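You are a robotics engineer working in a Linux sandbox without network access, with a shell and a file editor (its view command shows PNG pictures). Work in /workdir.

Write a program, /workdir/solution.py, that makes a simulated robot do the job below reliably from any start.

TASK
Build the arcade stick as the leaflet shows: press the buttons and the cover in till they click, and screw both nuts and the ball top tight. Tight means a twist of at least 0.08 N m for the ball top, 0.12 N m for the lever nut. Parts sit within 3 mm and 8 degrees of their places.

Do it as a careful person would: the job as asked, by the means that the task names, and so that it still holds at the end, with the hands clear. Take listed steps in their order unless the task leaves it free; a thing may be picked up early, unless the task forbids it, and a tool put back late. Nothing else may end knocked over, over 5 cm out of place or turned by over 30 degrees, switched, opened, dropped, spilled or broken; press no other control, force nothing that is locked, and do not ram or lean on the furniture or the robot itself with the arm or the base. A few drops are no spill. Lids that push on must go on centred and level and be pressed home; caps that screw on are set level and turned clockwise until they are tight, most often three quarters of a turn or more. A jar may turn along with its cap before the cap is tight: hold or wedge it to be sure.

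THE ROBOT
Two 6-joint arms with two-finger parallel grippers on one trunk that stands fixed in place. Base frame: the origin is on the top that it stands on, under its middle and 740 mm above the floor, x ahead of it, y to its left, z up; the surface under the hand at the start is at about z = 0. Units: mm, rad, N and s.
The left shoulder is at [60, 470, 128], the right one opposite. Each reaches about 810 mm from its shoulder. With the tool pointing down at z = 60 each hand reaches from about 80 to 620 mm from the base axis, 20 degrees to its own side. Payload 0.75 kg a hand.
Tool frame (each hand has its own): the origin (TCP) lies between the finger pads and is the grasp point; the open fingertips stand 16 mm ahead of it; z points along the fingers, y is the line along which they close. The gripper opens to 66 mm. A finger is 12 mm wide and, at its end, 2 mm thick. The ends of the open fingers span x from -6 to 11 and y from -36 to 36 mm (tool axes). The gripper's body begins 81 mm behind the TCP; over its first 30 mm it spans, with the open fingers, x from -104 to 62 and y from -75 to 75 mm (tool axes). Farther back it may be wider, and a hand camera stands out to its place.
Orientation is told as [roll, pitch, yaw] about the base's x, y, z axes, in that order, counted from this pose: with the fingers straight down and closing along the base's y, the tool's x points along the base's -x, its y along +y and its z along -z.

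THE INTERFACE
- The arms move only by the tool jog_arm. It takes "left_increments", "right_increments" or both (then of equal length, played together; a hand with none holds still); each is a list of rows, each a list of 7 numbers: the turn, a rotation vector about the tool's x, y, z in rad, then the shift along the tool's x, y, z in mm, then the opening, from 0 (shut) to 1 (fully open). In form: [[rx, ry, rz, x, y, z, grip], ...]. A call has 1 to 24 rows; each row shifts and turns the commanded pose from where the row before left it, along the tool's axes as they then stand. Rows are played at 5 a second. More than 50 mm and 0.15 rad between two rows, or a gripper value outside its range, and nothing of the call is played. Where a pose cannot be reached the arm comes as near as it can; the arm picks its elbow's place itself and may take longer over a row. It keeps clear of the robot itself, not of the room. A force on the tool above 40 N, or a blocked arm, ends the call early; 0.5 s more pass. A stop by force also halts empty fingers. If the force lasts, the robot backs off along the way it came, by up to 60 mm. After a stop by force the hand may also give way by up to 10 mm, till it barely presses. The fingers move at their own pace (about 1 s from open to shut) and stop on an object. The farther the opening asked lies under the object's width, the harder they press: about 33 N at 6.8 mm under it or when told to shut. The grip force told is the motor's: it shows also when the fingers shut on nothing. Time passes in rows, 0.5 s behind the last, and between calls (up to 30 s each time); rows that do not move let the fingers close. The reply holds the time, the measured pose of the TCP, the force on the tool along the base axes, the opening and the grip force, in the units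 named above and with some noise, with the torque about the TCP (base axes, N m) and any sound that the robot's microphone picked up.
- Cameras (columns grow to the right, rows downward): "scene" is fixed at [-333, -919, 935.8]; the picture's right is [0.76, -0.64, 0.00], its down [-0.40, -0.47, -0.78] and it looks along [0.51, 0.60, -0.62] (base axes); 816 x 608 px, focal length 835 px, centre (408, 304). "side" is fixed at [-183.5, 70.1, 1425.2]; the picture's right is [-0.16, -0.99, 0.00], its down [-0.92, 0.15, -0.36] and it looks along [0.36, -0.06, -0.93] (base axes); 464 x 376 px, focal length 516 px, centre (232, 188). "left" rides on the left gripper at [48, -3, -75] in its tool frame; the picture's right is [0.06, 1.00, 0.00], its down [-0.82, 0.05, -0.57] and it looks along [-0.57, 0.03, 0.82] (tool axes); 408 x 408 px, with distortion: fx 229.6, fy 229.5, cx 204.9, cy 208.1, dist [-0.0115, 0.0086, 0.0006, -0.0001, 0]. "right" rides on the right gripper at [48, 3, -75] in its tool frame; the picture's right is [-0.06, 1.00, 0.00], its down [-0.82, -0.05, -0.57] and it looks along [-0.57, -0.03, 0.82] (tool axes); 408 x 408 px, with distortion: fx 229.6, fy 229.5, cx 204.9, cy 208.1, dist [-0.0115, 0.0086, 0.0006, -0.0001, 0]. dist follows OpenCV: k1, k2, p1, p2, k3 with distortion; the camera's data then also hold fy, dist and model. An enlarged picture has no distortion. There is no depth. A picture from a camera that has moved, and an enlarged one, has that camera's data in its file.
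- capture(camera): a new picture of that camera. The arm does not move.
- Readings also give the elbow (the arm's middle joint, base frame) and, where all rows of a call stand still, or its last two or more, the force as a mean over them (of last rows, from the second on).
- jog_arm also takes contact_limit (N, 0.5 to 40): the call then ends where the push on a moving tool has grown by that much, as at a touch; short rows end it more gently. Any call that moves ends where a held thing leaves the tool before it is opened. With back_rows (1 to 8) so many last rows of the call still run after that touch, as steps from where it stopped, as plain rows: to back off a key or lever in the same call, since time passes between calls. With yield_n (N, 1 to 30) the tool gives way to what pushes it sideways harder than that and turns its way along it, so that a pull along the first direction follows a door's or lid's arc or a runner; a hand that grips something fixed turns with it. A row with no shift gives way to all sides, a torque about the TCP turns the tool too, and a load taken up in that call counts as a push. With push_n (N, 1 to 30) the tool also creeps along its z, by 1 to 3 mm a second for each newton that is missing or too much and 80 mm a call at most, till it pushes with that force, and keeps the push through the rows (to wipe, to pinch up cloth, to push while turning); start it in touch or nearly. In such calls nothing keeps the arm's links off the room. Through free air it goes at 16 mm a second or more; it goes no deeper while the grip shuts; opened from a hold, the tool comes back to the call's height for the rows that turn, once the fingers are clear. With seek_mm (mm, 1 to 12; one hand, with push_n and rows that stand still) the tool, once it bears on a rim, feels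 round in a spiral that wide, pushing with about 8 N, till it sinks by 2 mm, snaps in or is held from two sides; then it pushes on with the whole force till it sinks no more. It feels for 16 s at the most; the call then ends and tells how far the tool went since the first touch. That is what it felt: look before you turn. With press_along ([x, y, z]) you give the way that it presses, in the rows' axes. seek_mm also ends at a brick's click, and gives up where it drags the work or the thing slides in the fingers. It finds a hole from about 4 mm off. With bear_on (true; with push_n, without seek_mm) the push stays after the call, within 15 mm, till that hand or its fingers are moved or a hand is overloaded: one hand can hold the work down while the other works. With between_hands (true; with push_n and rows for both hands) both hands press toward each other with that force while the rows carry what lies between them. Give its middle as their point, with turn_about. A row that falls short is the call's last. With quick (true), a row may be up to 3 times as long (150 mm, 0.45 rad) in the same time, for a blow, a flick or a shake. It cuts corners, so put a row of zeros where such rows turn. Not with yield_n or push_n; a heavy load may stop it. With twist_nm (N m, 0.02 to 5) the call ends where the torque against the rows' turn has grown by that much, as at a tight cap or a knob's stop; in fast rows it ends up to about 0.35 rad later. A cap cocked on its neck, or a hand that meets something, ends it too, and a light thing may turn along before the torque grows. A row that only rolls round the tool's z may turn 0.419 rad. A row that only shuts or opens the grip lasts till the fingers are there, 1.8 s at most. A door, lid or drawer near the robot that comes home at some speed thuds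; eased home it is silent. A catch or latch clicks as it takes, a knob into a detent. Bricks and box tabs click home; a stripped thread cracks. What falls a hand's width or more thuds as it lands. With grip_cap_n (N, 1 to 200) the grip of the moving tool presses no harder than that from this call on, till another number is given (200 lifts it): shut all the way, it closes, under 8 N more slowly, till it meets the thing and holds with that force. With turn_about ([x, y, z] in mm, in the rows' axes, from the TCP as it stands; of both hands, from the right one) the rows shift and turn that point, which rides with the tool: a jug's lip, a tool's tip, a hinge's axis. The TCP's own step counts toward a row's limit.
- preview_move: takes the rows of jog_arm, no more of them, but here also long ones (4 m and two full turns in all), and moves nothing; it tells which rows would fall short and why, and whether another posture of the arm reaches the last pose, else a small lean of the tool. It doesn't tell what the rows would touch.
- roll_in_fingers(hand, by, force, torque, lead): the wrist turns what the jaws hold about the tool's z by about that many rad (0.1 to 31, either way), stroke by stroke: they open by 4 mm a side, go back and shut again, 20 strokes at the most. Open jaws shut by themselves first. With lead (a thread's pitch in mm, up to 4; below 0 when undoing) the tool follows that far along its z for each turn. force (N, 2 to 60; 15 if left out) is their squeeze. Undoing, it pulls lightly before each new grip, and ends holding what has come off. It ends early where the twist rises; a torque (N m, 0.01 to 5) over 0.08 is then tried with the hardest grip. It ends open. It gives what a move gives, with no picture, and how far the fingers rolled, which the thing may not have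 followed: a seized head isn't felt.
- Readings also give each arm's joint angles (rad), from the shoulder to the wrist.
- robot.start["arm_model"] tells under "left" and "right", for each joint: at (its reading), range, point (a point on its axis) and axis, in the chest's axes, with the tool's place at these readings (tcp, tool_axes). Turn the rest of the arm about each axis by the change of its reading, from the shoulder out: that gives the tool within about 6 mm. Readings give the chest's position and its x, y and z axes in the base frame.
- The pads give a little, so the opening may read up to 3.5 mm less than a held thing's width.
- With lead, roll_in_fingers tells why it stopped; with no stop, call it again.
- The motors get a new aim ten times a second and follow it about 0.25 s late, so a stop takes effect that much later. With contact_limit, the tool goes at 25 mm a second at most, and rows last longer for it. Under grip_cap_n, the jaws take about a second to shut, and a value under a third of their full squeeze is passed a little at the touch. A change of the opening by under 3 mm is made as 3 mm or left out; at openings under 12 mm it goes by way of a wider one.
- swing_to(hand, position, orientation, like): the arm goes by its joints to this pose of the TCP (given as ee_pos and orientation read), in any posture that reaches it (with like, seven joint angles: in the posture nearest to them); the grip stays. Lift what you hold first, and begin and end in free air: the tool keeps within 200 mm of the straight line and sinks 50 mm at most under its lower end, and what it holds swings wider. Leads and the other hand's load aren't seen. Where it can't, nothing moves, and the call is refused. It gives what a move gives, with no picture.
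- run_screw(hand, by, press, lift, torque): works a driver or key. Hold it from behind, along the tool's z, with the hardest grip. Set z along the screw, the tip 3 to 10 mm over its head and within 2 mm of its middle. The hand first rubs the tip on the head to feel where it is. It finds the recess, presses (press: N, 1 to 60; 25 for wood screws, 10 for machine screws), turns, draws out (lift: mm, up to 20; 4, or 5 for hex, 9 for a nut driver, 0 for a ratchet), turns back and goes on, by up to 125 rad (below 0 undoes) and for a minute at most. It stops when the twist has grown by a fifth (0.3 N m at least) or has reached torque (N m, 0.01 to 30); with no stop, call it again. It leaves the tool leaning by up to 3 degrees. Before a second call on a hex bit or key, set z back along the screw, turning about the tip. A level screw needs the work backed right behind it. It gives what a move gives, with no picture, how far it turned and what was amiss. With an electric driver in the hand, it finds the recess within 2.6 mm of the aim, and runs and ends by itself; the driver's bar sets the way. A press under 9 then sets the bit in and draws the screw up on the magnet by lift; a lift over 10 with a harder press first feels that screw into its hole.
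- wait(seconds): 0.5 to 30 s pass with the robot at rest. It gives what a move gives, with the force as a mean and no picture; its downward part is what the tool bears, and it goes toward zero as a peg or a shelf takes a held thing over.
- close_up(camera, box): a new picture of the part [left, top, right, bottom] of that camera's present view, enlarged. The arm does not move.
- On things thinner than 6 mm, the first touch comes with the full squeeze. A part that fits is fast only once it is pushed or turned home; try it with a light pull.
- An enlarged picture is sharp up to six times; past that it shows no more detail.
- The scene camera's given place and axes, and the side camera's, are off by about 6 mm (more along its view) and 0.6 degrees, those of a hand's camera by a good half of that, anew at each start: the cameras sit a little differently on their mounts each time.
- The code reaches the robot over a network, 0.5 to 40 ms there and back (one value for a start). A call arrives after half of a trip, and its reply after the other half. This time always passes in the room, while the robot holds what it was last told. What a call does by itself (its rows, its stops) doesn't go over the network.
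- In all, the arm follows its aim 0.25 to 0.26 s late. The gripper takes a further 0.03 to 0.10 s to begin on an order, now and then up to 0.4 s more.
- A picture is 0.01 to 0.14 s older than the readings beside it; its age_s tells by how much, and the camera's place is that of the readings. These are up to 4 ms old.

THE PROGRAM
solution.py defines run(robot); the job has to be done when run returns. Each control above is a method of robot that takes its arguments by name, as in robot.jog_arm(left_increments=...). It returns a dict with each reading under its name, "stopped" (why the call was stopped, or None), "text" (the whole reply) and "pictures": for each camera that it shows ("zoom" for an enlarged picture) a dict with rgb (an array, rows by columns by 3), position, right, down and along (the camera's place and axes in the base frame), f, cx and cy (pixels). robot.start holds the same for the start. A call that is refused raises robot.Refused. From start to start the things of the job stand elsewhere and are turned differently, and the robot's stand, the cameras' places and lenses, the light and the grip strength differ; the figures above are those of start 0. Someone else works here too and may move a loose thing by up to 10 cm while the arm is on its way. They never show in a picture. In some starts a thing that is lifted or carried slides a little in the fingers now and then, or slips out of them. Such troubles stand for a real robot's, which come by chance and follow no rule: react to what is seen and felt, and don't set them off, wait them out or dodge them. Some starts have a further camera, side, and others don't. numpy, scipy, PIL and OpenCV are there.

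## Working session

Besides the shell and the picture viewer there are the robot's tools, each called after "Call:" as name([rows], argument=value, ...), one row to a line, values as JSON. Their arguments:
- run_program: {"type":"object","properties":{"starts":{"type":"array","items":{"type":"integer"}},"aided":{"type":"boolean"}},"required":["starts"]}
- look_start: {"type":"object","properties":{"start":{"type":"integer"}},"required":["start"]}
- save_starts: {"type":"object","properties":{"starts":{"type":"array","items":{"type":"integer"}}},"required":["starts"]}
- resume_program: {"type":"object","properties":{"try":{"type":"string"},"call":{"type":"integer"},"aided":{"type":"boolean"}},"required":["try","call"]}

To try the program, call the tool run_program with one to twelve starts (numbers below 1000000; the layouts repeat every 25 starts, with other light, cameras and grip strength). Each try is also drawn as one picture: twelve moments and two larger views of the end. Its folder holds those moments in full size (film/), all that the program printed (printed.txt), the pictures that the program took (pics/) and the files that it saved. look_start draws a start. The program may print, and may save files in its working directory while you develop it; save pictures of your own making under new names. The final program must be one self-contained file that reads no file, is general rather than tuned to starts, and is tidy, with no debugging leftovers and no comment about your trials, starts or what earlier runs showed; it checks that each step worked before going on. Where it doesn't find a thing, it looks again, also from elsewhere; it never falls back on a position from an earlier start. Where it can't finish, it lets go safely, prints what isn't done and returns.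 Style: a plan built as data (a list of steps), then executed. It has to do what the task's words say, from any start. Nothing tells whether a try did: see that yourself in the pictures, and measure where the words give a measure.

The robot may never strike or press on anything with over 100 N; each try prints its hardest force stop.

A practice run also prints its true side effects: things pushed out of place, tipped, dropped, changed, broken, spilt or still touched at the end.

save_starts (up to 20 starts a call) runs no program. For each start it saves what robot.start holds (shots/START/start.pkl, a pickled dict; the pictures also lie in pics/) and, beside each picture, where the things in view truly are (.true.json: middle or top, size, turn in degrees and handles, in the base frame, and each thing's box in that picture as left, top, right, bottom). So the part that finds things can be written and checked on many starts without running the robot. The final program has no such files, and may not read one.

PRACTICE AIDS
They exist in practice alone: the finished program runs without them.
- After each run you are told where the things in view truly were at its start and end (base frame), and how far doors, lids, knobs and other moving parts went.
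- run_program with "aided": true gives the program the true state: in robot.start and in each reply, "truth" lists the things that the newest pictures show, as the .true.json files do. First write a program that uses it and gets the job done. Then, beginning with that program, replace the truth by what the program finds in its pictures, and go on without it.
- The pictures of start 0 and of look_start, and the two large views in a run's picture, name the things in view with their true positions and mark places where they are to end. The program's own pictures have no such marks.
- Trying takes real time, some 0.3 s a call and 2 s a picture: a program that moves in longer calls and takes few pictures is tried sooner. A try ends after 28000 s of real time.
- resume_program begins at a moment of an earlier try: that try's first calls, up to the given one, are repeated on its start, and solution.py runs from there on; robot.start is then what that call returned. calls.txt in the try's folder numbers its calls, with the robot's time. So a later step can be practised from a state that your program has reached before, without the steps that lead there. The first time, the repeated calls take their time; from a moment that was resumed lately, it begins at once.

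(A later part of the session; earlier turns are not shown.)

```bash
cd /workdir; cat src/d_hand.py
```

```text
# ---------------------------------------------------------------- arms

LIVE_JOINTS = [0, 1, 3, 4, 5, 6]
JOINT_MARGINS = np.array([0.06, 0.06, 0.25, 0.06, 0.06, 0.06])
JOINT_STIFFNESS = 1000 * np.array([43, 265, 227, 10, 37, 10])
ELBOW_ROOM = 500.0
SHORT_MOVE = 0.012
ROLL_STEP = 0.41
FULL_OPENING = 66.0
FOCAL, PICTURE_SIZE = 230.0, 408
FINGER = np.array([[13.3, 13.54, -10], [8.4, 1.52, TIP], [8.4, 0, TIP], [-1.5, -0.11, 15.8], [-12.7, 3.0, -15]])
FINGER_SHADOW = np.array([[20.4, 40, -42], [13.4, 13.6, -10], [8.4, 1.6, TIP], [8.4, 0, TIP], [-1.6, -0.1, TIP],
                          [-27.6, 7, -57], [-16.6, 40, -57]])
CAMERA_MOUNTS = {side: pose(turn((0, 0, k * 3.43 * DEG)) @ turn((0, -35.08 * DEG, 0)) @ turn((0, 0, 90 * DEG)), (47.9, k * 2.85, z))
                 for side, k, z in (("left", -1, -75.1), ("right", 1, -73.6))}


def finger(outline, width, side):
    return (outline + (0, width / 2, 0)) * (1, side, 1)


def eased(rows):
    """Shares of a move, row by row, that start and end it gently."""
    speeds = np.convolve(np.ones(max(int(rows + 1), 3)), (1, 2, 1))
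    return np.cumsum(speeds) / speeds.sum()


def rows_through(poses, jaws):
    return [[*np.roll(twist_of(inverse(a) @ b), 3).tolist(), jaws] for a, b in zip(poses, poses[1:])]


def roll(angle, opening):
    """Rows that roll the tool clockwise."""
    count = max(1, int(np.ceil(abs(angle) / ROLL_STEP - 0.01)))
    return [[0, 0, float(angle) / count, 0, 0, 0, opening / FULL_OPENING]] * count


def box_skin(box, step):
    low, high = ((box.x + k * box.wide / 2, box.y + k * box.deep / 2, z) for k, z in ((-1, box.low), (1, box.high)))
    grid = np.stack(np.meshgrid(*[np.linspace(a, b, int((b - a) / step) + 2) for a, b in zip(low, high)]), -1).reshape(-1, 3)
    return grid[((grid == low) | (grid == high)).any(1)]


GRIPPER_BODY = [Prism(62, 152, -102, -73, x=-3), Prism(42, 44, -97, -73, x=41), Prism(78, 54, -137, -95, x=-73),
                Prism(70, 60, -220, -137, x=-5)]
BODY_SKIN = np.vstack([box_skin(box, 22) for box in GRIPPER_BODY])
FINGER_CUTS = (TIP, 12, 8, 3, -3, -10, -20, -32, -45, -58, -72)


def finger_cut(z):
    """A finger's least and greatest x at a height, and how far its two faces stand from the pad's end."""
    return (np.interp(z, (-50, -15, TIP), (-26, -12.7, -1.5)), np.interp(z, (-50, -10, TIP), (27, 13.3, 8.4)),
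            0.1 * (TIP - z), np.interp(z, (-45, -10, TIP), (29, 13.5, 1.5)))


@lru_cache(64)
def gripper_skin(width):
    """Points on the gripper, in the tool's frame, with the room that each is to keep."""
    rows = []
    for z in FINGER_CUTS:
        back, front, inner, outer = finger_cut(z)
        rows += [(x, k * (width / 2 + y), z, 0.04 * (TIP - z)) for k in (-1, 1) for y in (inner, outer)
                 for x in np.linspace(back, front, 5)]
    return np.vstack([rows, np.c_[BODY_SKIN, np.full(len(BODY_SKIN), 7.0)]])


def gripper_solids(width):
    solids = list(GRIPPER_BODY)
    for high, low in zip(FINGER_CUTS, FINGER_CUTS[1:]):
        back, front, inner, outer = finger_cut((high + low) / 2)
        solids += [Prism(front - back, outer - inner, low, high, 0, (back + front) / 2, k * (width + inner + outer) / 2)
                   for k in (-1, 1)]
    return solids


class Chain:
    """The kinematics of an arm as its motors read it."""

    def __init__(self, model, chest):
        self.at = np.array(model["at"])[LIVE_JOINTS]
        self.limits = np.array(model["range"])[LIVE_JOINTS]
        self.points = carry(chest, model["point"])[LIVE_JOINTS]
        self.axes = unit(np.array(model["axis"])[LIVE_JOINTS] @ chest[:3, :3].T)
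        self.tool = chest @ from_axes(model["tool_axes"], model["tcp"])
        self.shoulder = self.points[1]

    def frames(self, joints):
        """The tool's pose, and a point on the axis of each joint with that axis."""
        rotation, origin = np.eye(3), np.zeros(3)
        points, axes = [], []
        for point, axis, angle in zip(self.points, self.axes, joints - self.at):
            points.append(rotation @ point + origin)
            axes.append(rotation @ axis)
            rotation = rotation @ turn(axis * angle)
            origin = points[-1] - rotation @ point
        return pose(rotation, origin) @ self.tool, np.array(points), np.array(axes)

    def forward(self, joints):
        return self.frames(joints)[0]

    def jacobian(self, joints):
        tool, points, axes = self.frames(joints)
        return tool, np.vstack([np.cross(axes, tool[:3, 3] - points).T, axes.T])

    def bearing(self, position):
        return np.arctan2(*(position - self.shoulder)[1::-1])

    def solve(self, goal, seed=None):
        """The joint angles for a pose, or None where the arm does not reach it."""
        if seed is None:
            seed = self.at.copy()
            seed[0] += self.axes[0, 2] * wrap(self.bearing(goal[:3, 3]) - self.bearing(self.tool[:3, 3]))
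            tool, _, axes = self.frames(seed)
            seed[5] = wrap(seed[5] + axes[5, 2] * wrap(yaw_of(goal) - yaw_of(tool)))
        joints = np.array(seed, float)
        scale = np.array([1, 1, 1, 200, 200, 200.0])
        for _ in range(30):
            tool, slope = self.jacobian(joints)
            miss = scale * np.r_[goal[:3, 3] - tool[:3, 3], turn_of(goal[:3, :3] @ tool[:3, :3].T)]
            if length(miss) < 0.003:
                return joints
            slope = slope * scale[:, None]
            step = np.linalg.solve(slope.T @ slope + np.eye(6), slope.T @ miss)
            joints += step * min(1, 0.4 / np.abs(step).max())
        return None

    def load(self, joints):
        """How heavily the arm's weight bears on the shoulder."""
        _, points, axes = self.frames(joints)
        outward = np.cross(axes[1], UP)
        return (0.75 * (points[2] - points[1]) + 1.35 * (points[4] - points[1])) @ outward / 300


class Hand:
    """An arm with its gripper and camera.  Poses are true ones, as far as the calibration tells."""

    ERROR_SPREAD = np.r_[np.array([1, 1, 1.5, 3, 3, 3]) * DEG, 2, 2, 2, 0.3 * DEG, 0.3 * DEG, 0.01 * DEG,
                         4, 4, 4, np.full(3, 0.4 * DEG), 0.1 * DEG]

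    def __init__(self, robot, side):
        start = robot.start
        self.robot, self.side, self.sign = robot, side, 1 if side == "left" else -1
        self.chain = Chain(start["arm_model"][side], from_axes(start["chest axes"], start["chest position"]))
        self.snaps = 0
        self.read(start)
        self.told_mount = CAMERA_MOUNTS[side]
        self.errors = np.zeros(len(self.ERROR_SPREAD))
        self.command, self.anchored = self.chain.forward(self.joints), False
        self.jaws = 1.0
        self.way = np.zeros(6, int)
        self.learnt = np.zeros((5, 6))
        self.held = None

    # what the readings mean

    def read(self, reply):
        self.reply = reply
        told = pose(Rotation.from_euler("xyz", self.reading("orientation")).as_matrix() @ DOWN, self.reading("ee_pos"))
        rough = np.array(self.reading("joint angles"))[LIVE_JOINTS]
        fine = self.chain.solve(told, rough)
        self.joints = rough if fine is None else fine
        self.width = self.reading("width")
        self.snaps += any(line.startswith("heard") and "snap" in line for line in reply.get("text", "").splitlines())
        return reply

    def reading(self, name):
        return self.reply[f"{self.side}_{name}"]

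    def call(self, control, **arguments):
        try:
            return getattr(self.robot, control)(**arguments)
        except self.robot.Refused as reason:
            raise Trouble(f"{control} was refused: {reason}") from None

    def holds(self, grip):
        return -4.5 < self.width - grip.width < 0.5 and self.jaws == 0

    def empty(self):
        return self.width < 3 or self.jaws > 0

    def bears(self):
        """Whether the tool bears down on something."""
        return self.reading("force")[2] > 10

    def bias(self, joints):
        return self.errors[:6] + np.eye(6)[1] * self.errors[18] * self.chain.load(joints)

    @property
    def base(self):
        foot = shift(*self.chain.shoulder)
        return foot @ twist(self.errors[6:12]) @ inverse(foot)

    @property
    def mount(self):
        return self.told_mount @ twist(self.errors[12:18])

    def pose_at(self, joints):
        return self.base @ self.chain.forward(joints + self.bias(joints))

    @property
    def pose(self):
        return self.pose_at(self.joints)

    def joints_for(self, goal, seed=None):
        true = self.chain.solve(inverse(self.base) @ goal, None if seed is None else seed + self.errors[:6])
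        return None if true is None else true - self.bias(true)

    def allows(self, joints):
        """Whether a posture keeps off the joints' stops, the wrist bent, and the elbow off the room beside the bench."""
        low, high = self.chain.limits.T
        return bool((joints > low + JOINT_MARGINS).all() and (joints < high - 0.06).all() and joints[4] > 0.35
                    and abs(self.chain.frames(joints)[1][2, 1]) < ELBOW_ROOM)

    def reach(self, goal, seed=None):
        joints = self.joints_for(goal, seed)
        return joints if joints is not None and self.allows(joints) else None

    def reach_tilted(self, goal):
        """A posture for a pose that is far from pointing down."""
        swing, joints = turn_between(goal[:3, 2], -UP), None
        for share in np.linspace(1, 0, 2 + int(2 * length(swing))):
            joints = self.reach(pose(turn(share * swing) @ goal[:3, :3], goal[:3, 3]), joints)
            if joints is None:
                break
        return joints

    def permits(self, postures):
        """Whether the robot's guard against itself lets the arm go through these postures, with a little to spare."""
        place = self.chain.forward(postures[-1])[:3, 3]
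        inward = min((self.chain.shoulder - place)[:2], -place[:2], key=length)
        if length(inward) > 270:
            return True
        way = self.route(postures[0])
        poses = [self.chain.forward(joints) for joints in way[::len(way) // 16 + 1]]
        poses += [shift(*5 * unit(inward), 0) @ self.chain.forward(joints) for joints in postures]
        text = self.call("preview_move", **{self.side + "_increments": rows_through([self.command] + poses, 1.0)})["text"]
        return all(int(row) <= len(poses) - len(postures) for row in re.findall(r"\d+", text.split("(")[0]))

    def reach_near(self, goal):
        """A posture for a pose that may give way toward the middle of the arm's range."""
        outward = (goal[:3, 3] - self.chain.shoulder) * (1, 1, 0)
        way = unit(outward) * np.sign(400 - length(outward))
        for distance in range(0, 200, 15):
            joints = self.reach(shift(*way * distance) @ goal)
            if joints is not None:
                return joints
        return None

    def skin(self, postures, width, load=None):
        """Points on the arm, its gripper and its load in these postures, with the room that each is to keep."""
        on_tool = gripper_skin(width)
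        if load is not None:
            points = carry(load.pose, load.kind.form.skin)
            on_tool = np.vstack([on_tool, np.c_[points, np.zeros(len(points))]])
        rows = []
        for joints in postures:
            tool, points, _ = self.chain.frames(joints + self.bias(joints))
            forearm = np.linspace(points[4], points[2], 8)
            rows += [np.c_[carry(self.base @ tool, on_tool[:, :3]), on_tool[:, 3]], np.c_[forearm, np.full(8, 45.0)]]
        rows = np.vstack(rows)
        return rows[:, :3], rows[:, 3]

    def bodies(self, joints):
        """The gripper and the forearm in a posture, as obstacles for the other hand."""
        _, points, _ = self.chain.frames(joints)
        forearm = pose(turn(turn_between(UP, points[2] - points[4])), points[4])
        return [(self.pose_at(joints), gripper_solids(self.width)), (forearm, [cylinder(90, -30, 320)])]

    # seeing

    def look_at(self, place, radius):
        """An enlarged picture of what lies within a radius of a place."""
        point = carry(inverse(self.pose @ self.mount), place)
        half = int(np.clip(radius * FOCAL * length(point) / point[2] ** 2, 34, PICTURE_SIZE / 2))
        left, top = np.clip(FOCAL * point[:2] / point[2] + PICTURE_SIZE / 2 - half, 0, PICTURE_SIZE - 2 * half).astype(int).tolist()
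        return self.look([left, top, left + 2 * half, top + 2 * half])

    def look(self, box=None):
        if box is None:
            return self.view_of(self.call("capture", camera=self.side)["pictures"][self.side])
        return self.view_of(self.call("close_up", camera=self.side, box=box)["pictures"]["zoom"])

    def view_of(self, picture):
        view = View(picture)
        joints = self.chain.solve(view.told @ inverse(self.told_mount), self.joints)
        view.joints = self.joints = self.joints if joints is None else joints
        view.pose = self.pose @ self.mount
        margin = (1.0 if self.errors.any() else 7.0) * view.focal[0] / 100
        for side in (-1, 1):
            view.cover(carry(inverse(self.mount), finger(FINGER_SHADOW, self.width, side)), margin)
        view.free[:2] = view.free[-2:] = view.free[:, :2] = view.free[:, -2:] = 0
        return view

    def find_fingers(self, view):
        """Fits the outline of the open fingers, which tells how the camera sits on the gripper."""
        rows = []
        for side in (-1, 1):
            corners = finger(FINGER, self.width, side)[::side]
            rows += [stroke(a, b, 0.7) for a, b in zip(corners, corners[1:])]
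        rows = with_contrast(np.vstack(rows), LIGHTER)
        bare = copy(view)
        bare.free = np.ones_like(view.free)
        prior, sigma = inverse(self.told_mount), (4, 4, 4, 0.5 * DEG, 0.5 * DEG, 0.5 * DEG)
        fits = [fit_edges(bare, lambda seen: rows[bare.shows(carry(seen, rows[:, :3]))], prior, sigma,
                          (12, 8, 5, 3, 2, 1.5), prior @ shift(x, y, 0)) for x in (-5, 0, 5) for y in (-5, 0, 5)]
        return max(fits, key=lambda fit: fit.matched)

    # moving

    def lag(self, joints, way):
        """How far each joint stays from its command; way is +-2 after a long move, +-1 after a short one, else 0."""
        load = self.chain.load(joints)
        sag = np.array([0, 5 + 8 * load, 5, 0, 1.5, 0])
        friction = np.array([2.7, 7.5 + 4.8 * abs(load), 9, 3.5, 4.5, 4.3])
        learnt = np.where(way, self.learnt[way, range(6)], self.learnt[[-2, 2]].mean(0))
        return (sag - np.sign(way) * friction) / 1000 + learnt

    def anchor(self):
        """Gives the arm a command that is known, without moving it; only in free air."""
        self.way = np.zeros(6, int)
        command = self.chain.forward(self.joints - self.lag(self.joints, self.way))
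        self.read(self.call("swing_to", hand=self.side, position=command[:3, 3].tolist(), like=self.reading("joint angles"),
                            orientation=Rotation.from_matrix(command[:3, :3] @ DOWN).as_euler("xyz").tolist()))
        self.command, self.anchored = command, True

    def jog(self, rows, **options):
        """Plays rows; tells whether a rise of the twist ended them."""
        stopped = self.read(self.call("jog_arm", **{self.side + "_increments": rows}, **options))["stopped"]
        for row in rows:
            self.command, self.jaws = self.command @ pose(turn(row[:3]), row[3:6]), float(row[6])
        if stopped or "out of reach" in self.reply["text"]:
            self.command, self.anchored = self.chain.forward(self.joints), False
        if self.held and self.empty():
            raise Trouble(f"the {self.held.kind.name} has slipped out")
        if stopped and "torque grew" not in stopped:
            raise Trouble(stopped)
        return bool(stopped)

    def send(self, commands):
        """Plays commanded joint angles, a row each."""
        poses = [self.command]
        for joints in commands:
            start = poses[-1]
            step = twist_of(inverse(start) @ self.chain.forward(joints))
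            count = int(max(length(step[:3]) / 48, length(step[3:]) / 0.145)) + 1
            poses += [start @ twist(step * k / count) for k in range(1, count + 1)]
        rows = rows_through(poses, self.jaws)
        for first in range(0, len(rows), 24):
            self.jog(rows[first:first + 24])

    def follow(self, path):
        """Leads the joints through a path of readings, making up for their sag and friction."""
        path = np.array([self.joints] + list(path))
        commands, size = [], 1 + (np.ptp(path, axis=0) > SHORT_MOVE)
        for k, joints in enumerate(path):
            change = path[min(k + 2, len(path) - 1)] - path[max(k - 2, 0)]
            self.way = np.where(np.abs(change) > 0.0007, np.where(change > 0, size, -size), self.way if k else 0)
            commands.append(joints - self.lag(joints, self.way))
        self.send(commands)

    def route(self, goal, start=None, pace=35.0):
        """Joint angles on the way to goal joint angles, along an arc round the shoulder."""
        start = self.joints if start is None else start
        ends = np.array([self.chain.forward(joints)[:3, 3] for joints in (start, goal)])
        bearings = np.unwrap([self.chain.bearing(end) for end in ends])
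        radii = length((ends - self.chain.shoulder)[:, :2])
        size = max(length(ends[1] - ends[0]) / pace, np.abs(goal - start).max() / 0.11)
        path = []
        for t in eased(size)[:-1]:
            seed = start + t * (goal - start)
            bearing, radius, z = (a + t * (b - a) for a, b in (bearings, radii, ends[:, 2]))
            x, y = self.chain.shoulder[:2] + radius * np.array([np.cos(bearing), np.sin(bearing)])
            joints = self.chain.solve(pose(self.chain.forward(seed)[:3, :3], (x, y, z)), seed)
            path.append(seed if joints is None else joints)
        return path + [goal]

    def line(self, goal, pace, start=None):
        """Joint angles on the straight way to a pose."""
        path = [self.joints if start is None else start]
        here = self.pose_at(path[0])
        step = twist_of(inverse(here) @ goal)
        for t in eased(max(length(step[:3]) / pace, length(step[3:]) / 0.1)):
            path.append(self.joints_for(here @ twist(step * t), path[-1]))
            if path[-1] is None:
                raise Trouble(f"the {self.side} hand cannot reach there")
        return path[1:]

    def go(self, path):
        """Follows a path through free air, and corrects the lag of the joints by how far they miss its end."""
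        start = self.joints
        self.follow(path)
        if not self.anchored and not self.bears():
            self.anchor()
            self.follow(self.route(path[-1]))
        elif not self.bears():
            self.learnt[self.way, range(6)] += 0.3 * np.clip(self.joints - path[-1], -0.008, 0.008)
            note("lag", self.side, self.way, 1000 * (self.joints - path[-1]), 1000 * (path[-1] - start), 1000 * self.learnt[self.way, range(6)])

    def rise(self, height, pace=14.0):
        self.follow(self.line(raised(self.pose, height), pace))

    def miss(self, goal):
        return self.pose[:3, 3] - goal[:3, 3]

    def settle(self, goal, tolerance, pace=12.0, weights=(1, 1, 0.4)):
        """Goes straight to a pose and makes up for what the joints' friction leaves."""
        for _ in range(4):
            self.go(self.line(goal, pace))
            if length(self.miss(goal) * weights) < tolerance or self.bears():
                break

    def push(self, start, end):
        """Bears straight down on what the tool touches, with a force that grows from start to end."""
        joints = self.joints
        per_newton = -self.chain.jacobian(joints)[1][2] / JOINT_STIFFNESS
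        self.way = np.where(per_newton > 0, 2, -2) * (np.abs(per_newton) > 1e-4)
        hold = joints - self.lag(joints, self.way)
        self.send([hold + force * per_newton for force in np.linspace(start, end, 4)])

    def strokes(self, stroke, place):
        """Takes hold at a place and turns clockwise, in as many strokes as go into a call.

        Gives the angle turned, or None where the twist rose.
        """
        opening = self.jaws * FULL_OPENING
        nudge = np.clip(0.6 * carry(inverse(self.pose), place), -2, 2)
        forth = roll(0, 0) + roll(stroke, 0)
        again = roll(0, opening) + roll(-stroke, opening) + forth
        count = (23 - len(forth)) // len(again)
        if self.jog([[0, 0, 0, *nudge.tolist(), self.jaws]] + forth + again * count, twist_nm=0.08):
            self.relax()
            return None
        return (count + 1) * stroke

    def wind_back(self, wrist, opening):
        """Lets go, and rolls back to an angle of the wrist."""
        self.jog(roll(0, opening) + roll(self.joints[5] - wrist, opening))

    def tighten(self, goal):
        """Takes hold and turns on in small steps; tells whether the twist reached a goal."""
        self.set_opening(0)
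        step = 0.04
        for _ in range(24):
            self.jog(roll(step / 2, 0) * 2)
            lacking = goal - self.reading("wrist_torque")[2]
            note("twist", goal - lacking, self.width, self.pose[:3, 3], self.reading("force"))
            if lacking < 0:
                return True
            step = np.clip(0.4 * lacking, 0.02, 0.1)
        return False

    def relax(self):
        """Takes the make-up for friction out of the command, so that the arm does not creep on."""
        self.way = np.zeros(6, int)
        self.send([self.joints - self.lag(self.joints, self.way)])

    def set_opening(self, width, **options):
        self.jaws = float(np.clip(width / FULL_OPENING, 0, 1))
        self.jog([[0, 0, 0, 0, 0, 0, self.jaws]], **options)


def calibrate(hands, fingers, sightings, case):
    """Finds the arms' errors and the case's pose that best explain the sightings of both."""
    finger_roots = [fingers[hand].certainty(0.1, 0.1 * DEG, 1.0) for hand in hands]
    case_roots = [fit.certainty(0.35, 0.1 * DEG, 1.5) for _, _, fit in sightings]
    size = len(Hand.ERROR_SPREAD)

    def apply(values):
        for k, hand in enumerate(hands):
            hand.errors = values[3 + k * size:3 + (k + 1) * size] * Hand.ERROR_SPREAD
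        return case @ level(10 * values[0], 10 * values[1], 0, 3 * DEG * values[2])

    def misses(values):
        placed = apply(values)
        rows = [values[:3] / 5, values[3:]]
        rows += [scale @ twist_of(inverse(fingers[hand].seen) @ inverse(hand.mount))
                 for hand, scale in zip(hands, finger_roots)]
        for (hand, joints, fit), scale in zip(sightings, case_roots):
            miss = scale @ twist_of(inverse(hand.pose_at(joints) @ hand.mount @ fit.seen) @ placed)
            rows.append(miss / (1 + miss @ miss / 100) ** 0.25)
        return np.concatenate(rows)

    first = np.concatenate([np.zeros(3)] + [hand.errors / Hand.ERROR_SPREAD for hand in hands])
    return apply(least_squares(misses, first, method="lm", xtol=1e-4, ftol=1e-4).x)
```

```bash
cd /workdir; cat src/e_room.py src/f_bench.py; cat dev/harness.py dev/full.py dev/guard.py dev/build.sh
```

```text
# ---------------------------------------------------------------- the room

BENCH_AREA = np.array([-30.0, -640.0, 700.0, 660.0])
CASE_AREA = level(270, 0, CASE_HEIGHT, -90 * DEG)
TRAY_FLOOR, RIM_HEIGHT, RIM_WIDTH = 4.0, 12.3, 3.2
TRAY_SIZES = {1: np.array([272.6, 232.5]), -1: np.array([272.6, 210.8])}
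LEAFLET_FOOT = Prism(190, 420, 0, 6)
LEAFLET_SHEET = pose(turn((0, 25 * DEG, 0)), (-95, 0, 0)), [Prism(60, 420, 0, 300, 0, 30)]
UNDER_THE_MAT = Prism(4000, 4000, -100, -8)
ROBOT_SOLIDS = [cylinder(104, 0, 75), Prism(80, 110, 0, 170, 20), cylinder(70, 0, 1500)] + [
    solid for y in (470, -470) for solid in (Prism(204, 204, 0, 22, 55, 60, y), cylinder(135, 0, 165, 60, y))]


@dataclass
class Tray:
    pose: np.ndarray
    size: np.ndarray

    @cached_property
    def solids(self):
        (wide, deep), thick, high = self.size + 1, RIM_WIDTH + 1, RIM_HEIGHT + 0.5
        return [Prism(wide, deep, -20, -4)] + [
            solid for k in (-0.5, 0.5) for solid in (Prism(thick, deep, 0, high, 0, k * (wide - thick)),
                                                     Prism(wide, thick, 0, high, 0, 0, k * (deep - thick)))]

    def moved(self, x, y, spin):
        return Tray(self.pose @ level(x, y, 0, spin / self.size[0]), self.size)

    def rim(self):
        """Rows of point, tangent and contrast along both edges of the rim's bright top."""
        rows, signs = [], np.array([(1, 1), (-1, 1), (-1, -1), (1, -1), (1, 1)])
        for inset, contrast in ((0, DARKER), (RIM_WIDTH, LIGHTER)):
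            corners = carry(self.pose, np.c_[signs * (self.size / 2 - inset), np.full(5, RIM_HEIGHT)])
            rows += [with_contrast(np.c_[np.linspace(a, b, 50)[2:-2], np.tile(unit(b - a), (46, 1))], contrast)
                     for a, b in zip(corners, corners[1:])]
        return np.vstack(rows)

    def fitted(self, views):
        """The tray, moved so that its rim lies where the pictures show it."""
        def misses(values):
            points = self.moved(*values).rim()[:, :3]
            return np.concatenate([values / 5] + [
                ((view.pixels(carry(inverse(view.pose), points[shown])) - goals) * pull).sum(1) for view, shown, goals, pull in found])

        values = np.zeros(3)
        for reach in (7, 4, 2.5, 1.5):
            rows, found = self.moved(*values).rim(), []
            for view in views:
                into, scale = inverse(view.pose), 0.85 * view.focal[0] / view.pose[2, 3]
                shown = view.shows(carry(into, rows[:, :3])) & (length(carry(into, rows[:, :3])) < 500)
                if shown.sum() > 10:
                    pixels, normals = edge_pixels(view, rows[shown], into)
                    offsets, trust = find_edges(view, pixels, normals, rows[shown, 6:], reach * scale)
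                    found.append((view, shown, pixels + offsets[:, None] * normals, normals * trust[:, None] * 2 / scale / reach))
            values = least_squares(misses, values, loss="cauchy", xtol=1e-3, ftol=1e-3).x
        return self.moved(*values)


def find_on_mat(mat, xs, ys, size, area):
    """The pose of the rectangle of this size, its middle within an area, that best explains a gap in the mat."""
    half = int(length(np.array(size)) / 4) + 8
    x, y = np.meshgrid(*[2.0 * np.arange(-half, half + 1)] * 2)
    inside = np.outer((ys > area[1]) & (ys < area[3]), (xs > area[0]) & (xs < area[2]))
    best = []
    for yaw in np.arange(-20, 20.1, 0.5) * DEG:
        apart = Prism(*size, -99, 99).distance(carry(level(0, 0, 0, -yaw), np.dstack([x, y, 0 * x])))
        kernel = np.float32(apart * np.exp(-0.5 * (apart / 4) ** 2))
        _, score, _, (i, j) = cv2.minMaxLoc(cv2.filter2D(mat, -1, kernel, borderType=cv2.BORDER_CONSTANT) * inside)
        best.append((score, xs[i], ys[j], 0, yaw))
    return level(*max(best)[1:])


class Room:
    """What stands on and round the bench."""

    def __init__(self):
        self.case = CASE_AREA
        self.trays = []
        self.leaflet = None
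        self.walls = []
        self.loose = []
        self.fitted = []    # their poses are given on the case
        self.tones = {kind: np.array(kind.tones) for kind in KINDS}

    def map_furniture(self, views):
        """Finds the trays, the leaflet and the walls where no picture shows the green mat."""
        xs, ys = np.arange(-60, 780, 2.0), np.arange(-700, 720, 2.0)
        green = np.full((len(ys), len(xs)), -9, np.float32)
        for view in (view for view in views if view.dist.any()):
            pixels, known = flatten(view, inverse(view.pose), xs, ys)
            green = np.maximum(green, np.where(known > 0, view.sample(view.tones, pixels) @ np.float32([0, -0.25, 1]), -9))
        low, high = np.percentile(green[green > -9], (15, 75))
        mat = np.float32(np.clip(2 * (green - low) / (high - low) - 1, -0.7, 0.7) * (green > -9))
        for side, size in TRAY_SIZES.items():
            rough = find_on_mat(mat, xs, ys, size + 4, (200, side * 300 - 110, 400, side * 300 + 110))
            self.trays.append(Tray(rough, size).fitted(views))
        self.leaflet = find_on_mat(mat, xs, ys, (LEAFLET_FOOT.wide, LEAFLET_FOOT.deep), (480, -130, 680, 130))
        far, left = xs[np.cumsum(mat[np.abs(np.abs(ys) - 400) < 100].sum(0) * (xs > 550)).argmax()], \
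            ys[np.cumsum(mat[:, np.abs(xs - 400) < 200].sum(1) * (ys > 480)).argmax()]
        self.walls = [Prism(400, 4000, 0, 2000, 0, far + 200), Prism(4000, 400, 0, 2000, 0, 0, left + 200)]

    def place_case(self, seen):
        self.case = level(*seen[:2, 3], CASE_HEIGHT, yaw_of(seen))

    def floor(self, place):
        on_tray = any(tray.solids[0].distance(carry(inverse(tray.pose), (*place[:2], -10))) < -2 for tray in self.trays)
        return TRAY_FLOOR if on_tray else 0.0

    def top(self, place):
        """The height of what a part would lie on at a place."""
        on_case = CASE_BODY.distance(carry(inverse(self.case), (*place[:2], CASE_HEIGHT / 2))) < 0
        return CASE_HEIGHT if on_case else self.floor(place)

    def parts(self, kind):
        return [thing for thing in self.loose if thing.kind is kind]

    def surplus(self):
        """The loose things of those kinds of which the map holds more than there are."""
        kinds = [thing.kind for thing in self.loose + self.fitted]
        return [thing for thing in self.loose if kinds.count(thing.kind) > thing.kind.count]

    def on_case(self):
        return [(thing.pose, thing.kind.form.solids) for thing in self.fitted]

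    def furniture(self):
        bodies = [(np.eye(4), ROBOT_SOLIDS + self.walls), (np.eye(4), [UNDER_THE_MAT]), (self.case, CASE_SOLIDS)]
        if self.leaflet is not None:
            bodies += [(self.leaflet, [LEAFLET_FOOT]), (self.leaflet @ LEAFLET_SHEET[0], LEAFLET_SHEET[1])]
        return bodies + [(self.case @ place, solids) for place, solids in self.on_case()]

    def obstacles(self, apart_from=None):
        return (self.furniture() + [(tray.pose, tray.solids) for tray in self.trays]
                + [(thing.pose, thing.kind.form.solids) for thing in self.loose if thing is not apart_from])

    def depth_of(self, form, place):
        """How deep a part at a pose would stick in the bench, or in the case away from its openings."""
        points = carry(place, form.skin)
        on_case = carry(inverse(self.case), points)
        in_case = np.minimum(-CASE_BODY.distance(on_case), distance_to(OPENINGS, on_case * (1, 1, 0)))
        return max(-points[:, 2].min(), in_case.max())

    def in_sight(self, eye, place):
        ray = place + np.arange(0, 300, 3.0)[:, None] * unit(eye - place)
        return clearance(self.furniture(), ray[ray[:, 2] < eye[2]], 0.0) > 0

    def add(self, view, things):
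        """Enters sightings of standing parts in the map; of two at one place the surer one stays."""
        for thing in things:
            thing.pose = level(*thing.place[:2], self.floor(thing.place), yaw_of(thing.pose))
            thing.sure = thing.kind is not BALL or thing.place[2] > 0   # a ball off the trays has rolled
            if self.in_sight(view.pose[:3, 3], thing.place + UP * min(thing.kind.form.height, 30)) and self.enter(thing):
                face = carry(inverse(view.pose) @ thing.pose, thing.kind.form.face)
                self.tones[thing.kind] = np.median(view.sample(view.tones, view.pixels(face)), axis=0)

    def enter(self, thing):
        rivals = [other for other in self.loose if thing.shades(other.middle) or other.shades(thing.middle)]
        if any(other.merit >= thing.merit for other in rivals):
            return False
        self.loose = [other for other in self.loose if other not in rivals] + [thing]
        return True

    def kind_at(self, views, form, place):
        """The kind of this form whose colour the pictures show best at a pose."""
        tones = []
        for view in views:
            points = carry(inverse(view.pose) @ place, form.skin)
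            tones += list(view.sample(view.tones, view.pixels(0.8 * points + 0.2 * points.mean(0))))
        return max((kind for kind in KINDS if kind.form is form), key=lambda kind: resemblance(tones, np.array(kind.tones)).sum())

    def strays(self, view, kind):
        """Places where a picture shows the colour of a kind that no known part accounts for."""
        wanted, into, view = self.tones[kind], inverse(view.pose), copy(view)
        view.free = view.free.copy()
        for thing, frame in [(thing, into) for thing in self.loose] + [(thing, into @ self.case) for thing in self.fitted]:
            points = carry(frame @ thing.pose, thing.kind.form.skin)
            if resemblance(self.tones[thing.kind], wanted) > 0.05 and points[:, 2].min() > 20:
                view.cover(points[cv2.convexHull(np.float32(points[:, :2] / points[:, 2:]), returnPoints=False)[:, 0]],
                           2 * view.focal[0] / points[:, 2].min())
        eye = view.pose[:3, 3]
        rays = view.rays(colour_patches(view, wanted, kind.form.radius * view.focal[0] / eye[2]))
        return [place for place in self.landing(eye, rays, min(kind.form.radius, 14)) if self.in_sight(eye, place)]

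    def landing(self, eye, rays, height):
        """Where rays come to a height over the case or the bench; those that miss the bench are left out."""
        high, low = (eye + rays * (z + height - eye[2]) / np.minimum(rays[:, 2:], -1e-3) for z in (CASE_HEIGHT, 0))
        places = np.where(CASE_BODY.distance(carry(inverse(self.case), high - UP * (height + 25)))[:, None] < 0, high, low)
        return places[((places[:, :2] > BENCH_AREA[:2]) & (places[:, :2] < BENCH_AREA[2:])).all(1)]

    def clutter(self, view, form):
        """Places where a picture shows edges on what should be bare mat, tray or case; the largest heaps first."""
        eye = view.pose[:3, 3]
        points = self.landing(eye, view.rays(edge_spots(view, len(view.rgb) // 100)), 0)
        on_case = points[:, 2] > CASE_HEIGHT / 2
        points = np.r_[points[~on_case], points[on_case][plain_top(carry(inverse(self.case), points[on_case]))]]
        points = points[length(points - eye) < 1.5 * eye[2]]
        upward = (eye - points) / (eye - points)[:, 2:]
        sights = points[:, None] + np.r_[7:80:4, 80:eye[2] - CASE_HEIGHT:15][:, None] * upward[:, None]
        bare = np.ones(len(points), bool)
        for place, solids in self.obstacles():
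            bare[bare] = distance_to(solids, carry(inverse(place), sights[bare])).min(1) > 6.5
        points, places = (points + upward * form.middle[2])[bare], []
        while len(points) > 5:
            near = length(points[:, None] - points) < form.extent + 5
            heap = near[near.sum(1).argmax()]
            places += [points[heap].mean(0)] * bool(heap.sum() > 5)
            points = points[~heap]
        return places

    def leads(self, views, kind):
        """Places where pictures show what may be a fallen part of a kind, the likeliest first."""
        telling = 0.4 if kind in (LEVER, DISC) else 1.2     # grey is the colour of much else
        hints = [(place, weight / rank) for view in views
                 for weight, places in ((1.0, self.clutter(view, kind.form)), (telling, self.strays(view, kind)))
                 for rank, place in enumerate(places[:2], 1)]
        return sorted((place for place, _ in hints),
                      key=lambda place: -sum(weight for other, weight in hints if length(place - other) < 20))


def clearance(bodies, points, margins):
    """How far, up to 25 mm, points keep from the bodies beyond their margins."""
    margins = np.broadcast_to(margins, len(points))
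    least = 25.0
    for place, solids in bodies:
        local = carry(inverse(place), points)
        near = ((local[:, 2] - margins < max(solid.high for solid in solids) + least)
                & (np.hypot(local[:, 0], local[:, 1]) - margins < max(solid.extent for solid in solids) + least))
        if near.any():
            least = min(least, (distance_to(solids, local[near]) - margins[near]).min())
    return least


# ---------------------------------------------------------------- getting about

WIDE_SEARCH, CLOSE_SEARCH = (8, 6, 6, 4, 4, 3, 2, 1.5, 1.2), (8, 6, 6, 4, 4, 3, 2.4, 2, 2)
# Looks of the left hand, mirrored for the right: aim (x, y), yaw and pitch in degrees, distance.
CALIBRATION_LOOKS = [((0, 30), 0, 0, 290), ((-10, -20), 45, 0, 220), ((20, 80), 0, 0, 170),
                     ((-20, 40), -50, 28, 310), ((0, 50), -95, 32, 320), ((10, 50), -130, 20, 260),
                     ((-10, -10), -140, 0, 230), ((20, -30), -70, 0, 190), ((-20, 60), -90, -8, 200)]
SURVEY_LOOKS = [((300, 70), -90, 0, 390), ((80, 270), -170, 20, 390), ((300, 240), -90, 0, 390),
                ((550, 340), 0, 8, 390), ((330, 410), 90, 0, 390), ((280, 430), 145, 0, 390)]
SURVEY_BOXES = [None, [0, 0, 208, 208], [200, 0, 408, 208], [104, 60, 304, 260]]


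def sight_pose(target, yaw, pitch, distance, angle=10 * DEG):
    """The tool's pose that shows a target at a distance, this far off the fingers' direction."""
    sight = np.array([48 - distance * np.sin(angle), 0, distance * np.cos(angle) - 75])
    return tool_pose(target, yaw, pitch) @ shift(*-sight)


def square(place, reach):
    return np.r_[np.maximum(place[:2] - reach, BENCH_AREA[:2]), np.minimum(place[:2] + reach, BENCH_AREA[2:])]


class Rig:
    """Both hands in the room: calibration, free moves and the survey."""

    def __init__(self, robot):
        self.hands = [Hand(robot, side) for side in ("left", "right")]
        self.busy = self.hands[0]
        self.room = Room()

    def other(self, hand):
        return self.hands[hand is self.hands[0]]

    def obstacles(self, hand, apart_from=None):
        """What a hand has to keep off; the other arm is parked unless it holds something."""
        other = self.other(hand)
        return self.room.obstacles(apart_from) + (other.bodies(other.joints) if other.held else [])

    def gap(self, hand, postures, width, load=None, apart_from=None):
        return clearance(self.obstacles(hand, apart_from), *hand.skin(postures, width, load))

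    def ways(self, hand, goal):
        """Paths to a posture, the plainest first."""
        def over(joints, height):
            here = hand.pose_at(joints)
            return joints if here[2, 3] >= height else hand.reach(raised(here, height - here[2, 3]), joints)

        ends = hand.joints, goal
        yield [goal]
        for height in (120, 150, 190):
            yield [over(joints, height) for joints in ends] + [goal]
        inward = shift(*70 * unit((hand.chain.shoulder - hand.pose[:3, 3]) * (1, 1, 0)))
        yield [hand.reach(inward @ hand.pose, hand.joints), goal]
        for x, y, height in ((330, 330, 170), (300, 230, 200), (380, 400, 230)):
            hubs = [hand.reach(pose(hand.pose_at(joints)[:3, :3], (x, hand.sign * y, height)), joints) for joints in ends]
            yield [over(ends[0], 120)] + hubs + [over(goal, 120), goal]

    def travel(self, hand, goal):
        """Moves a hand to a posture, round whatever stands in the way."""
        if goal is None:
            raise Trouble(f"the {hand.side} hand cannot reach there")
        if not hand.anchored:
            hand.anchor()
        enough = min(15.0, self.gap(hand, [hand.joints, goal], hand.width, hand.held) - 1)
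        best = (-np.inf, None)
        for stops in self.ways(hand, goal):
            path = [hand.joints]
            for stop in stops:
                if stop is not None and np.abs(stop - path[-1]).max() > 1e-4:
                    path += hand.route(stop, path[-1])
            halves = [(a + b) / 2 for a, b in zip(path, path[1:])]
            best = max(best, (self.gap(hand, path + halves, hand.width, hand.held), path), key=lambda entry: entry[0])
            if best[0] >= enough:
                break
        if best[0] < min(enough, 0.0):
            raise Trouble(f"the {hand.side} hand finds no free way")
        hand.go(best[1][1:] or [goal])
        if length(hand.miss(hand.pose_at(goal))) > 20:
            hand.anchored = False
            raise Trouble(f"the {hand.side} hand did not get where it was sent")

    def park(self, hand):
        aside = tool_pose((330, hand.sign * 400, 240), 0)
        if length(hand.miss(aside)) > 30:
            self.travel(hand, hand.reach(aside))

    def take_turn(self, hand):
        self.park(self.other(hand))
        self.busy = hand

    def sight_case(self, view, reach, turns):
        trials = search_case(view, inverse(view.pose) @ self.room.case, reach, np.arange(-turns, turns + 1, 2.5) * DEG)
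        fits = [fit_case(view, trial, (30, 30, 30, 0.1, 0.1, 0.1), WIDE_SEARCH, self.room.fitted) for trial in trials[:3]]
        best = max(fits, key=lambda fit: fit.matched)
        return best if best.share > 0.5 and best.matched > 150 else None

    def search_for_case(self, hand):
        """Finds the case anew from high above."""
        self.take_turn(hand)
        for yaw in (0, -45, 45):
            aim = self.room.case[:3, 3] + (0, hand.sign * 30, 0)
            self.travel(hand, hand.reach_near(sight_pose(aim, hand.sign * yaw * DEG, 0, 290)))
            view = hand.look()
            fit = self.sight_case(view, 120, 35)
            if fit:
                self.room.place_case(view.pose @ fit.seen)
                return
        raise Trouble("the case is not to be found")

    def calibrate(self):
        room, sightings = self.room, []
        fingers = {hand: hand.find_fingers(hand.look()) for hand in self.hands}
        for hand in self.hands:
            self.take_turn(hand)
            for (x, y), yaw, pitch, distance in CALIBRATION_LOOKS:
                aim = room.case[:3, 3] + (x, hand.sign * y, 0)
                self.travel(hand, hand.reach_near(sight_pose(aim, hand.sign * yaw * DEG, pitch * DEG, distance)))
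                view = hand.look()
                known = sum(seen_by is hand for seen_by, _, _ in sightings)
                fit = self.sight_case(view, *((30, 5) if known else (110, 20)))
                if fit:
                    sightings.append((hand, view.joints, fit))
                    if len(sightings) == 1:
                        room.place_case(view.pose @ fit.seen)
                    if known in (0, 3):
                        room.case = calibrate(self.hands, fingers, sightings, room.case)
            if sum(seen_by is hand for seen_by, _, _ in sightings) < 4:
                raise Trouble(f"the {hand.side} camera does not find the case")
        room.case = calibrate(self.hands, fingers, sightings, room.case)

    def overview(self, aside=0):
        """Pictures of the whole bench; the looks are turned aside by so many degrees."""
        views = []
        for hand in self.hands[::-1]:
            self.take_turn(hand)
            hand.jaws = 1.0
            for (x, y), yaw, pitch, distance in SURVEY_LOOKS:
                aim = np.array([x, hand.sign * y, 0])
                self.travel(hand, hand.reach_near(sight_pose(aim, hand.sign * (yaw + aside) * DEG, pitch * DEG, distance)))
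                views += [hand.look(box) for box in SURVEY_BOXES]
        return views

    def survey(self):
        views = self.overview()
        self.room.map_furniture(views)
        for view in views:
            self.room.add(view, detect(view, KINDS, square(view.pose[:3, 3], 400)))


import pickle, time, os, sys, traceback
np.set_printoptions(precision=2, suppress=True, linewidth=200)
class Counter:
    def __init__(self, robot, n=0):
        self._r, self.n, self.start, self.Refused = robot, n, robot.start, getattr(robot, 'Refused', Exception)
        self.trace = open('trace.txt', 'w')
    def __getattr__(self, name):
        f = getattr(self._r, name)
        def call(**k):
            self.n += 1
            t0 = time.time(); r = f(**k); dt = time.time() - t0; gap = t0 - self.__dict__.get('last', t0); self.last = time.time()
            self.trace.write(f'[{gap:.1f}+{dt:.1f}s c={r.get("clock")}] ')
            if name == 'preview_move':
                self.trace.write(f"{self.n} {name} {r['text'][:150]!r}\n")
            elif name not in ('capture', 'close_up'):
                side = k.get('hand') or ('left' if 'left_increments' in k else 'right')
                t = r.get('text', '')
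                extra = [l for l in t.split('\n') if l and not l.startswith(('left_', 'right_', 'clock', 'chest'))]
                self.trace.write(f"{self.n} {name} {side} rows={len(k.get(side + '_increments', []))} p={r[side + '_ee_pos']} F={r[side + '_force']} w={r[side + '_width']} g={r[side + '_finger_force']} stop={r['stopped']} {extra}\n")
            else:
                self.trace.write(f"{self.n} {name} {k}\n")
            self.trace.flush()
            return r
        return call
def _names():
    return {id(v): k for k, v in globals().items() if isinstance(v, (Kind, Form)) or (isinstance(v, type) and v.__module__ == Kind.__module__)} | {id(k.form): k.name for k in KINDS}
def dump(obj, f):
    names = _names()
    class P(pickle.Pickler):
        def persistent_id(self, o): return 'ROBOT' if isinstance(o, Counter) else names.get(id(o))
    with open(f, 'wb') as o: P(o).dump(obj)
def undump(f, robot=None):
    forms = {k.name: k.form for k in KINDS}
    class U(pickle.Unpickler):
        def persistent_load(self, k): return robot if k == 'ROBOT' else forms.get(k) or globals()[k]
    return U(open(f, 'rb')).load()
def checkpoint(job, label=''):
    robot = job.hands[0].robot
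    for h in job.hands: h.reply = {k: v for k, v in h.reply.items() if k != 'pictures'}
    dump(job, f'ck_{robot.n}.pkl'); label and print(f'[ck {robot.n}] {label}')
def restore(robot, name, n):
    robot = Counter(robot, n)
    return undump(f'/workdir/runs/{name}/ck_{n}.pkl', robot)
def overlay(view, items, name):
    s = 2
    im = cv2.resize(view.rgb[:, :, ::-1], None, fx=s, fy=s, interpolation=cv2.INTER_CUBIC)
    for rows, seen in items:
        for p in (view.pixels(carry(seen, rows[:, :3])) + .5) * s - .5:
            cv2.circle(im, (int(p[0] + .5), int(p[1] + .5)), 1, (255, 0, 255), -1)
    cv2.imwrite(name + '.jpg', im)
_run = run
_carry = Job.carry_out
def _step(job, step):
    k = PLAN.index(step) if False else [s is step for s in PLAN].index(True)
    if k == 0:
        DRAW[:] = True, job.hands[0].robot
        n = [t.kind for t in job.room.loose]
        print('map off:', {kind.name: n.count(kind) for kind in KINDS if n.count(kind) != kind.count})
        checkpoint(job, 'surveyed')
    print(f'== step {k} {step.kind.name}'); t = time.time()
    _carry(job, step)
    checkpoint(job, f'step {k} done, {time.time() - t:.0f} s real, clock {job.busy.reply["clock"]}')
Job.carry_out = _step
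_print = print
LOG = []
def print(*a):
    LOG.append(' '.join(str(x) for x in a)); open('log.txt', 'a').write(LOG[-1] + '\n')
    if LOG[-1].startswith(('Try', 'Stop', 'Not done', 'The arc', 'map off')): _print(getattr(DRAW[1], 'n', ''), LOG[-1][:150])
def run(robot):
    _run(Counter(robot))
_recover = Job.recover
def _rec(job, *a):
    if not isinstance(a[0], Trouble): print('ODD', ''.join(traceback.format_exception(a[0])))
    checkpoint(job, 'trouble'); _recover(job, *a)
Job.recover = _rec

_dev_run = run
def run(robot):
    try: _dev_run(robot)
    except Exception as e:
        open('log.txt', 'a').write(traceback.format_exc()); _print('CRASH', repr(e)[:200])
#!/bin/bash
# usage: dev/build.sh [extra files appended]
cd /workdir; cat src/*.py "$@" > solution.py; cat src/*.py > dev/sol.py; python3 -m py_compile solution.py && wc -l solution.py
```

```bash
cd /workdir; grep -n "preview_move" runs/042_start130/trace.txt | tail -30 | cut -c1-260; grep -n "^grasp\|Trying\|Stopped\|\[ck" runs/042_start130/log.txt | tail -30 | cut -c1-200
```

```text
1407:[0.0+0.2s c=None] 1407 preview_move 'left hand would fall short: row 13, 14, 15 (row 13: the arm would meet the other arm; short by 6.0 mm and 0.035 rad; no clear posture reaches the last'
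1408:[0.0+0.1s c=None] 1408 preview_move 'left hand would fall short: row 14, 15, 16, 17 (row 14: the arm would meet the other arm; short by 31.0 mm and 0.087 rad; no clear posture reaches the'
1409:[0.0+0.1s c=None] 1409 preview_move 'every row is in reach'
1441:[0.9+0.8s c=None] 1441 preview_move 'left hand would fall short: row 8, 9, 10 (row 8: the arm would meet the other arm; short by 59.0 mm and 0.0 rad; no clear posture reaches the last pos'
1442:[0.0+0.2s c=None] 1442 preview_move 'left hand would fall short: row 8, 9, 10 (row 8: the arm would meet the other arm; short by 61.0 mm and 0.035 rad; no clear posture reaches the last p'
1443:[0.0+0.2s c=None] 1443 preview_move 'left hand would fall short: row 8, 9, 10 (row 8: the arm would meet the other arm; short by 59.0 mm and 0.035 rad; no clear posture reaches the last p'
1444:[0.0+0.4s c=None] 1444 preview_move 'left hand would fall short: row 8, 9, 10 (row 8: the arm would meet the other arm; short by 61.0 mm and 0.052 rad; no clear posture reaches the last p'
1445:[1.8+1.3s c=None] 1445 preview_move 'left hand would fall short: row 14, 15, 16, 17 (row 14: the arm would meet the other arm; short by 8.0 mm and 0.0 rad; no clear posture reaches the la'
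1446:[1.6+1.2s c=None] 1446 preview_move 'left hand would fall short: row 10, 11, 12, 13, 14 (row 10: the arm would meet the other arm; short by 20.0 mm and 0.105 rad; no clear posture reaches'
1447:[0.6+0.6s c=None] 1447 preview_move 'left hand would fall short: row 8, 9, 10 (row 8: the arm would meet the other arm; short by 9.0 mm and 0.0 rad; no clear posture reaches the last pose'
1448:[0.0+0.1s c=None] 1448 preview_move 'left hand would fall short: row 14, 15, 16, 17 (row 14: the arm would meet the other arm; short by 11.0 mm and 0.017 rad; no clear posture reaches the'
1449:[0.6+0.4s c=None] 1449 preview_move 'left hand would fall short: row 17 (row 17: the arm would meet the other arm; short by 53.0 mm and 0.0 rad; no clear posture reaches the last pose fro'
1450:[0.0+0.2s c=None] 1450 preview_move 'left hand would fall short: row 13, 14, 15, 16, 17 (row 13: the arm would meet the other arm; short by 16.0 mm and 0.035 rad; no clear posture reaches'
1451:[0.0+0.2s c=None] 1451 preview_move 'left hand would fall short: row 7, 8, 9, 10 (row 7: the arm would meet the other arm; short by 9.0 mm and 0.035 rad; no clear posture reaches the last'
1452:[0.0+0.2s c=None] 1452 preview_move 'left hand would fall short: row 13, 14, 15, 16, 17 (row 13: the arm would meet the other arm; short by 27.0 mm and 0.07 rad; no clear posture reaches '
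1453:[0.0+0.1s c=None] 1453 preview_move 'every row is in reach'
1486:[0.9+0.7s c=None] 1486 preview_move 'left hand would fall short: row 8, 9, 10 (row 8: the arm would meet the other arm; short by 60.0 mm and 0.0 rad; no clear posture reaches the last pos'
1487:[0.0+0.2s c=None] 1487 preview_move 'left hand would fall short: row 8, 9, 10 (row 8: the arm would meet the other arm; short by 60.0 mm and 0.035 rad; no clear posture reaches the last p'
1488:[0.0+0.1s c=None] 1488 preview_move 'left hand would fall short: row 8, 9, 10 (row 8: the arm would meet the other arm; short by 59.0 mm and 0.035 rad; no clear posture reaches the last p'
1489:[0.0+0.1s c=None] 1489 preview_move 'left hand would fall short: row 8, 9, 10 (row 8: the arm would meet the other arm; short by 61.0 mm and 0.052 rad; no clear posture reaches the last p'
1490:[1.7+1.3s c=None] 1490 preview_move 'left hand would fall short: row 14, 15, 16, 17 (row 14: the arm would meet the other arm; short by 6.0 mm and 0.0 rad; no clear posture reaches the la'
1491:[1.8+1.2s c=None] 1491 preview_move 'left hand would fall short: row 10, 11, 12, 13, 14 (row 10: the arm would meet the other arm; short by 20.0 mm and 0.105 rad; no clear posture reaches'
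1492:[0.0+0.1s c=None] 1492 preview_move 'left hand would fall short: row 8, 9, 10 (row 8: the arm would meet the other arm; short by 8.0 mm and 0.0 rad; no clear posture reaches the last pose'
1493:[0.6+0.5s c=None] 1493 preview_move 'left hand would fall short: row 14, 15, 16, 17 (row 14: the arm would meet the other arm; short by 10.0 mm and 0.0 rad; no clear posture reaches the l'
1494:[0.0+0.1s c=None] 1494 preview_move 'left hand would fall short: row 17 (row 17: the arm would meet the other arm; short by 52.0 mm and 0.0 rad; no clear posture reaches the last pose fro'
1495:[0.6+0.5s c=None] 1495 preview_move 'left hand would fall short: row 13, 14, 15, 16, 17 (row 13: the arm would meet the other arm; short by 16.0 mm and 0.035 rad; no clear posture reaches'
1496:[0.0+0.2s c=None] 1496 preview_move 'left hand would fall short: row 7, 8, 9, 10 (row 7: the arm would meet the other arm; short by 9.0 mm and 0.035 rad; no clear posture reaches the last'
1497:[0.0+0.2s c=None] 1497 preview_move 'left hand would fall short: row 11, 12, 13, 14, 15 (row 11: the arm would meet the other arm; short by 32.0 mm and 0.192 rad; no clear posture reaches'
1498:[0.0+0.2s c=None] 1498 preview_move 'left hand would fall short: row 13, 14, 15, 16, 17 (row 13: the arm would meet the other arm; short by 27.0 mm and 0.07 rad; no clear posture reaches '
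1499:[0.0+0.1s c=None] 1499 preview_move 'every row is in reach'
1:[ck 83] surveyed
11:Trying again: the lever unit has slipped out
12:[ck 96] trouble
38:[ck 132] step 13 done, 242 s real, clock 252.7
48:Trying again: the nut has slipped out
49:[ck 143] trouble
111:[ck 222] step 14 done, 351 s real, clock 455.2
121:Trying again: the sleeve has slipped out
122:[ck 235] trouble
210:Stopped no sleeve is to be seen
220:Trying again: the dust disc has slipped out
221:[ck 530] trouble
262:[ck 602] step 17 done, 386 s real, clock 1441.4
274:Trying again: the ball top has slipped out
275:[ck 622] trouble
382:Trying again: no hand gets a good hold of the ball top
383:[ck 832] trouble
438:Trying again: no hand gets a good hold of the ball top
439:[ck 974] trouble
494:Trying again: no hand gets a good hold of the ball top
495:[ck 1113] trouble
550:Trying again: no hand gets a good hold of the ball top
551:[ck 1250] trouble
606:Trying again: no hand gets a good hold of the ball top
607:[ck 1394] trouble
656:Trying again: the fingers do not get round the ball top
657:[ck 1523] trouble
790:Stopped no ball top is to be seen
```

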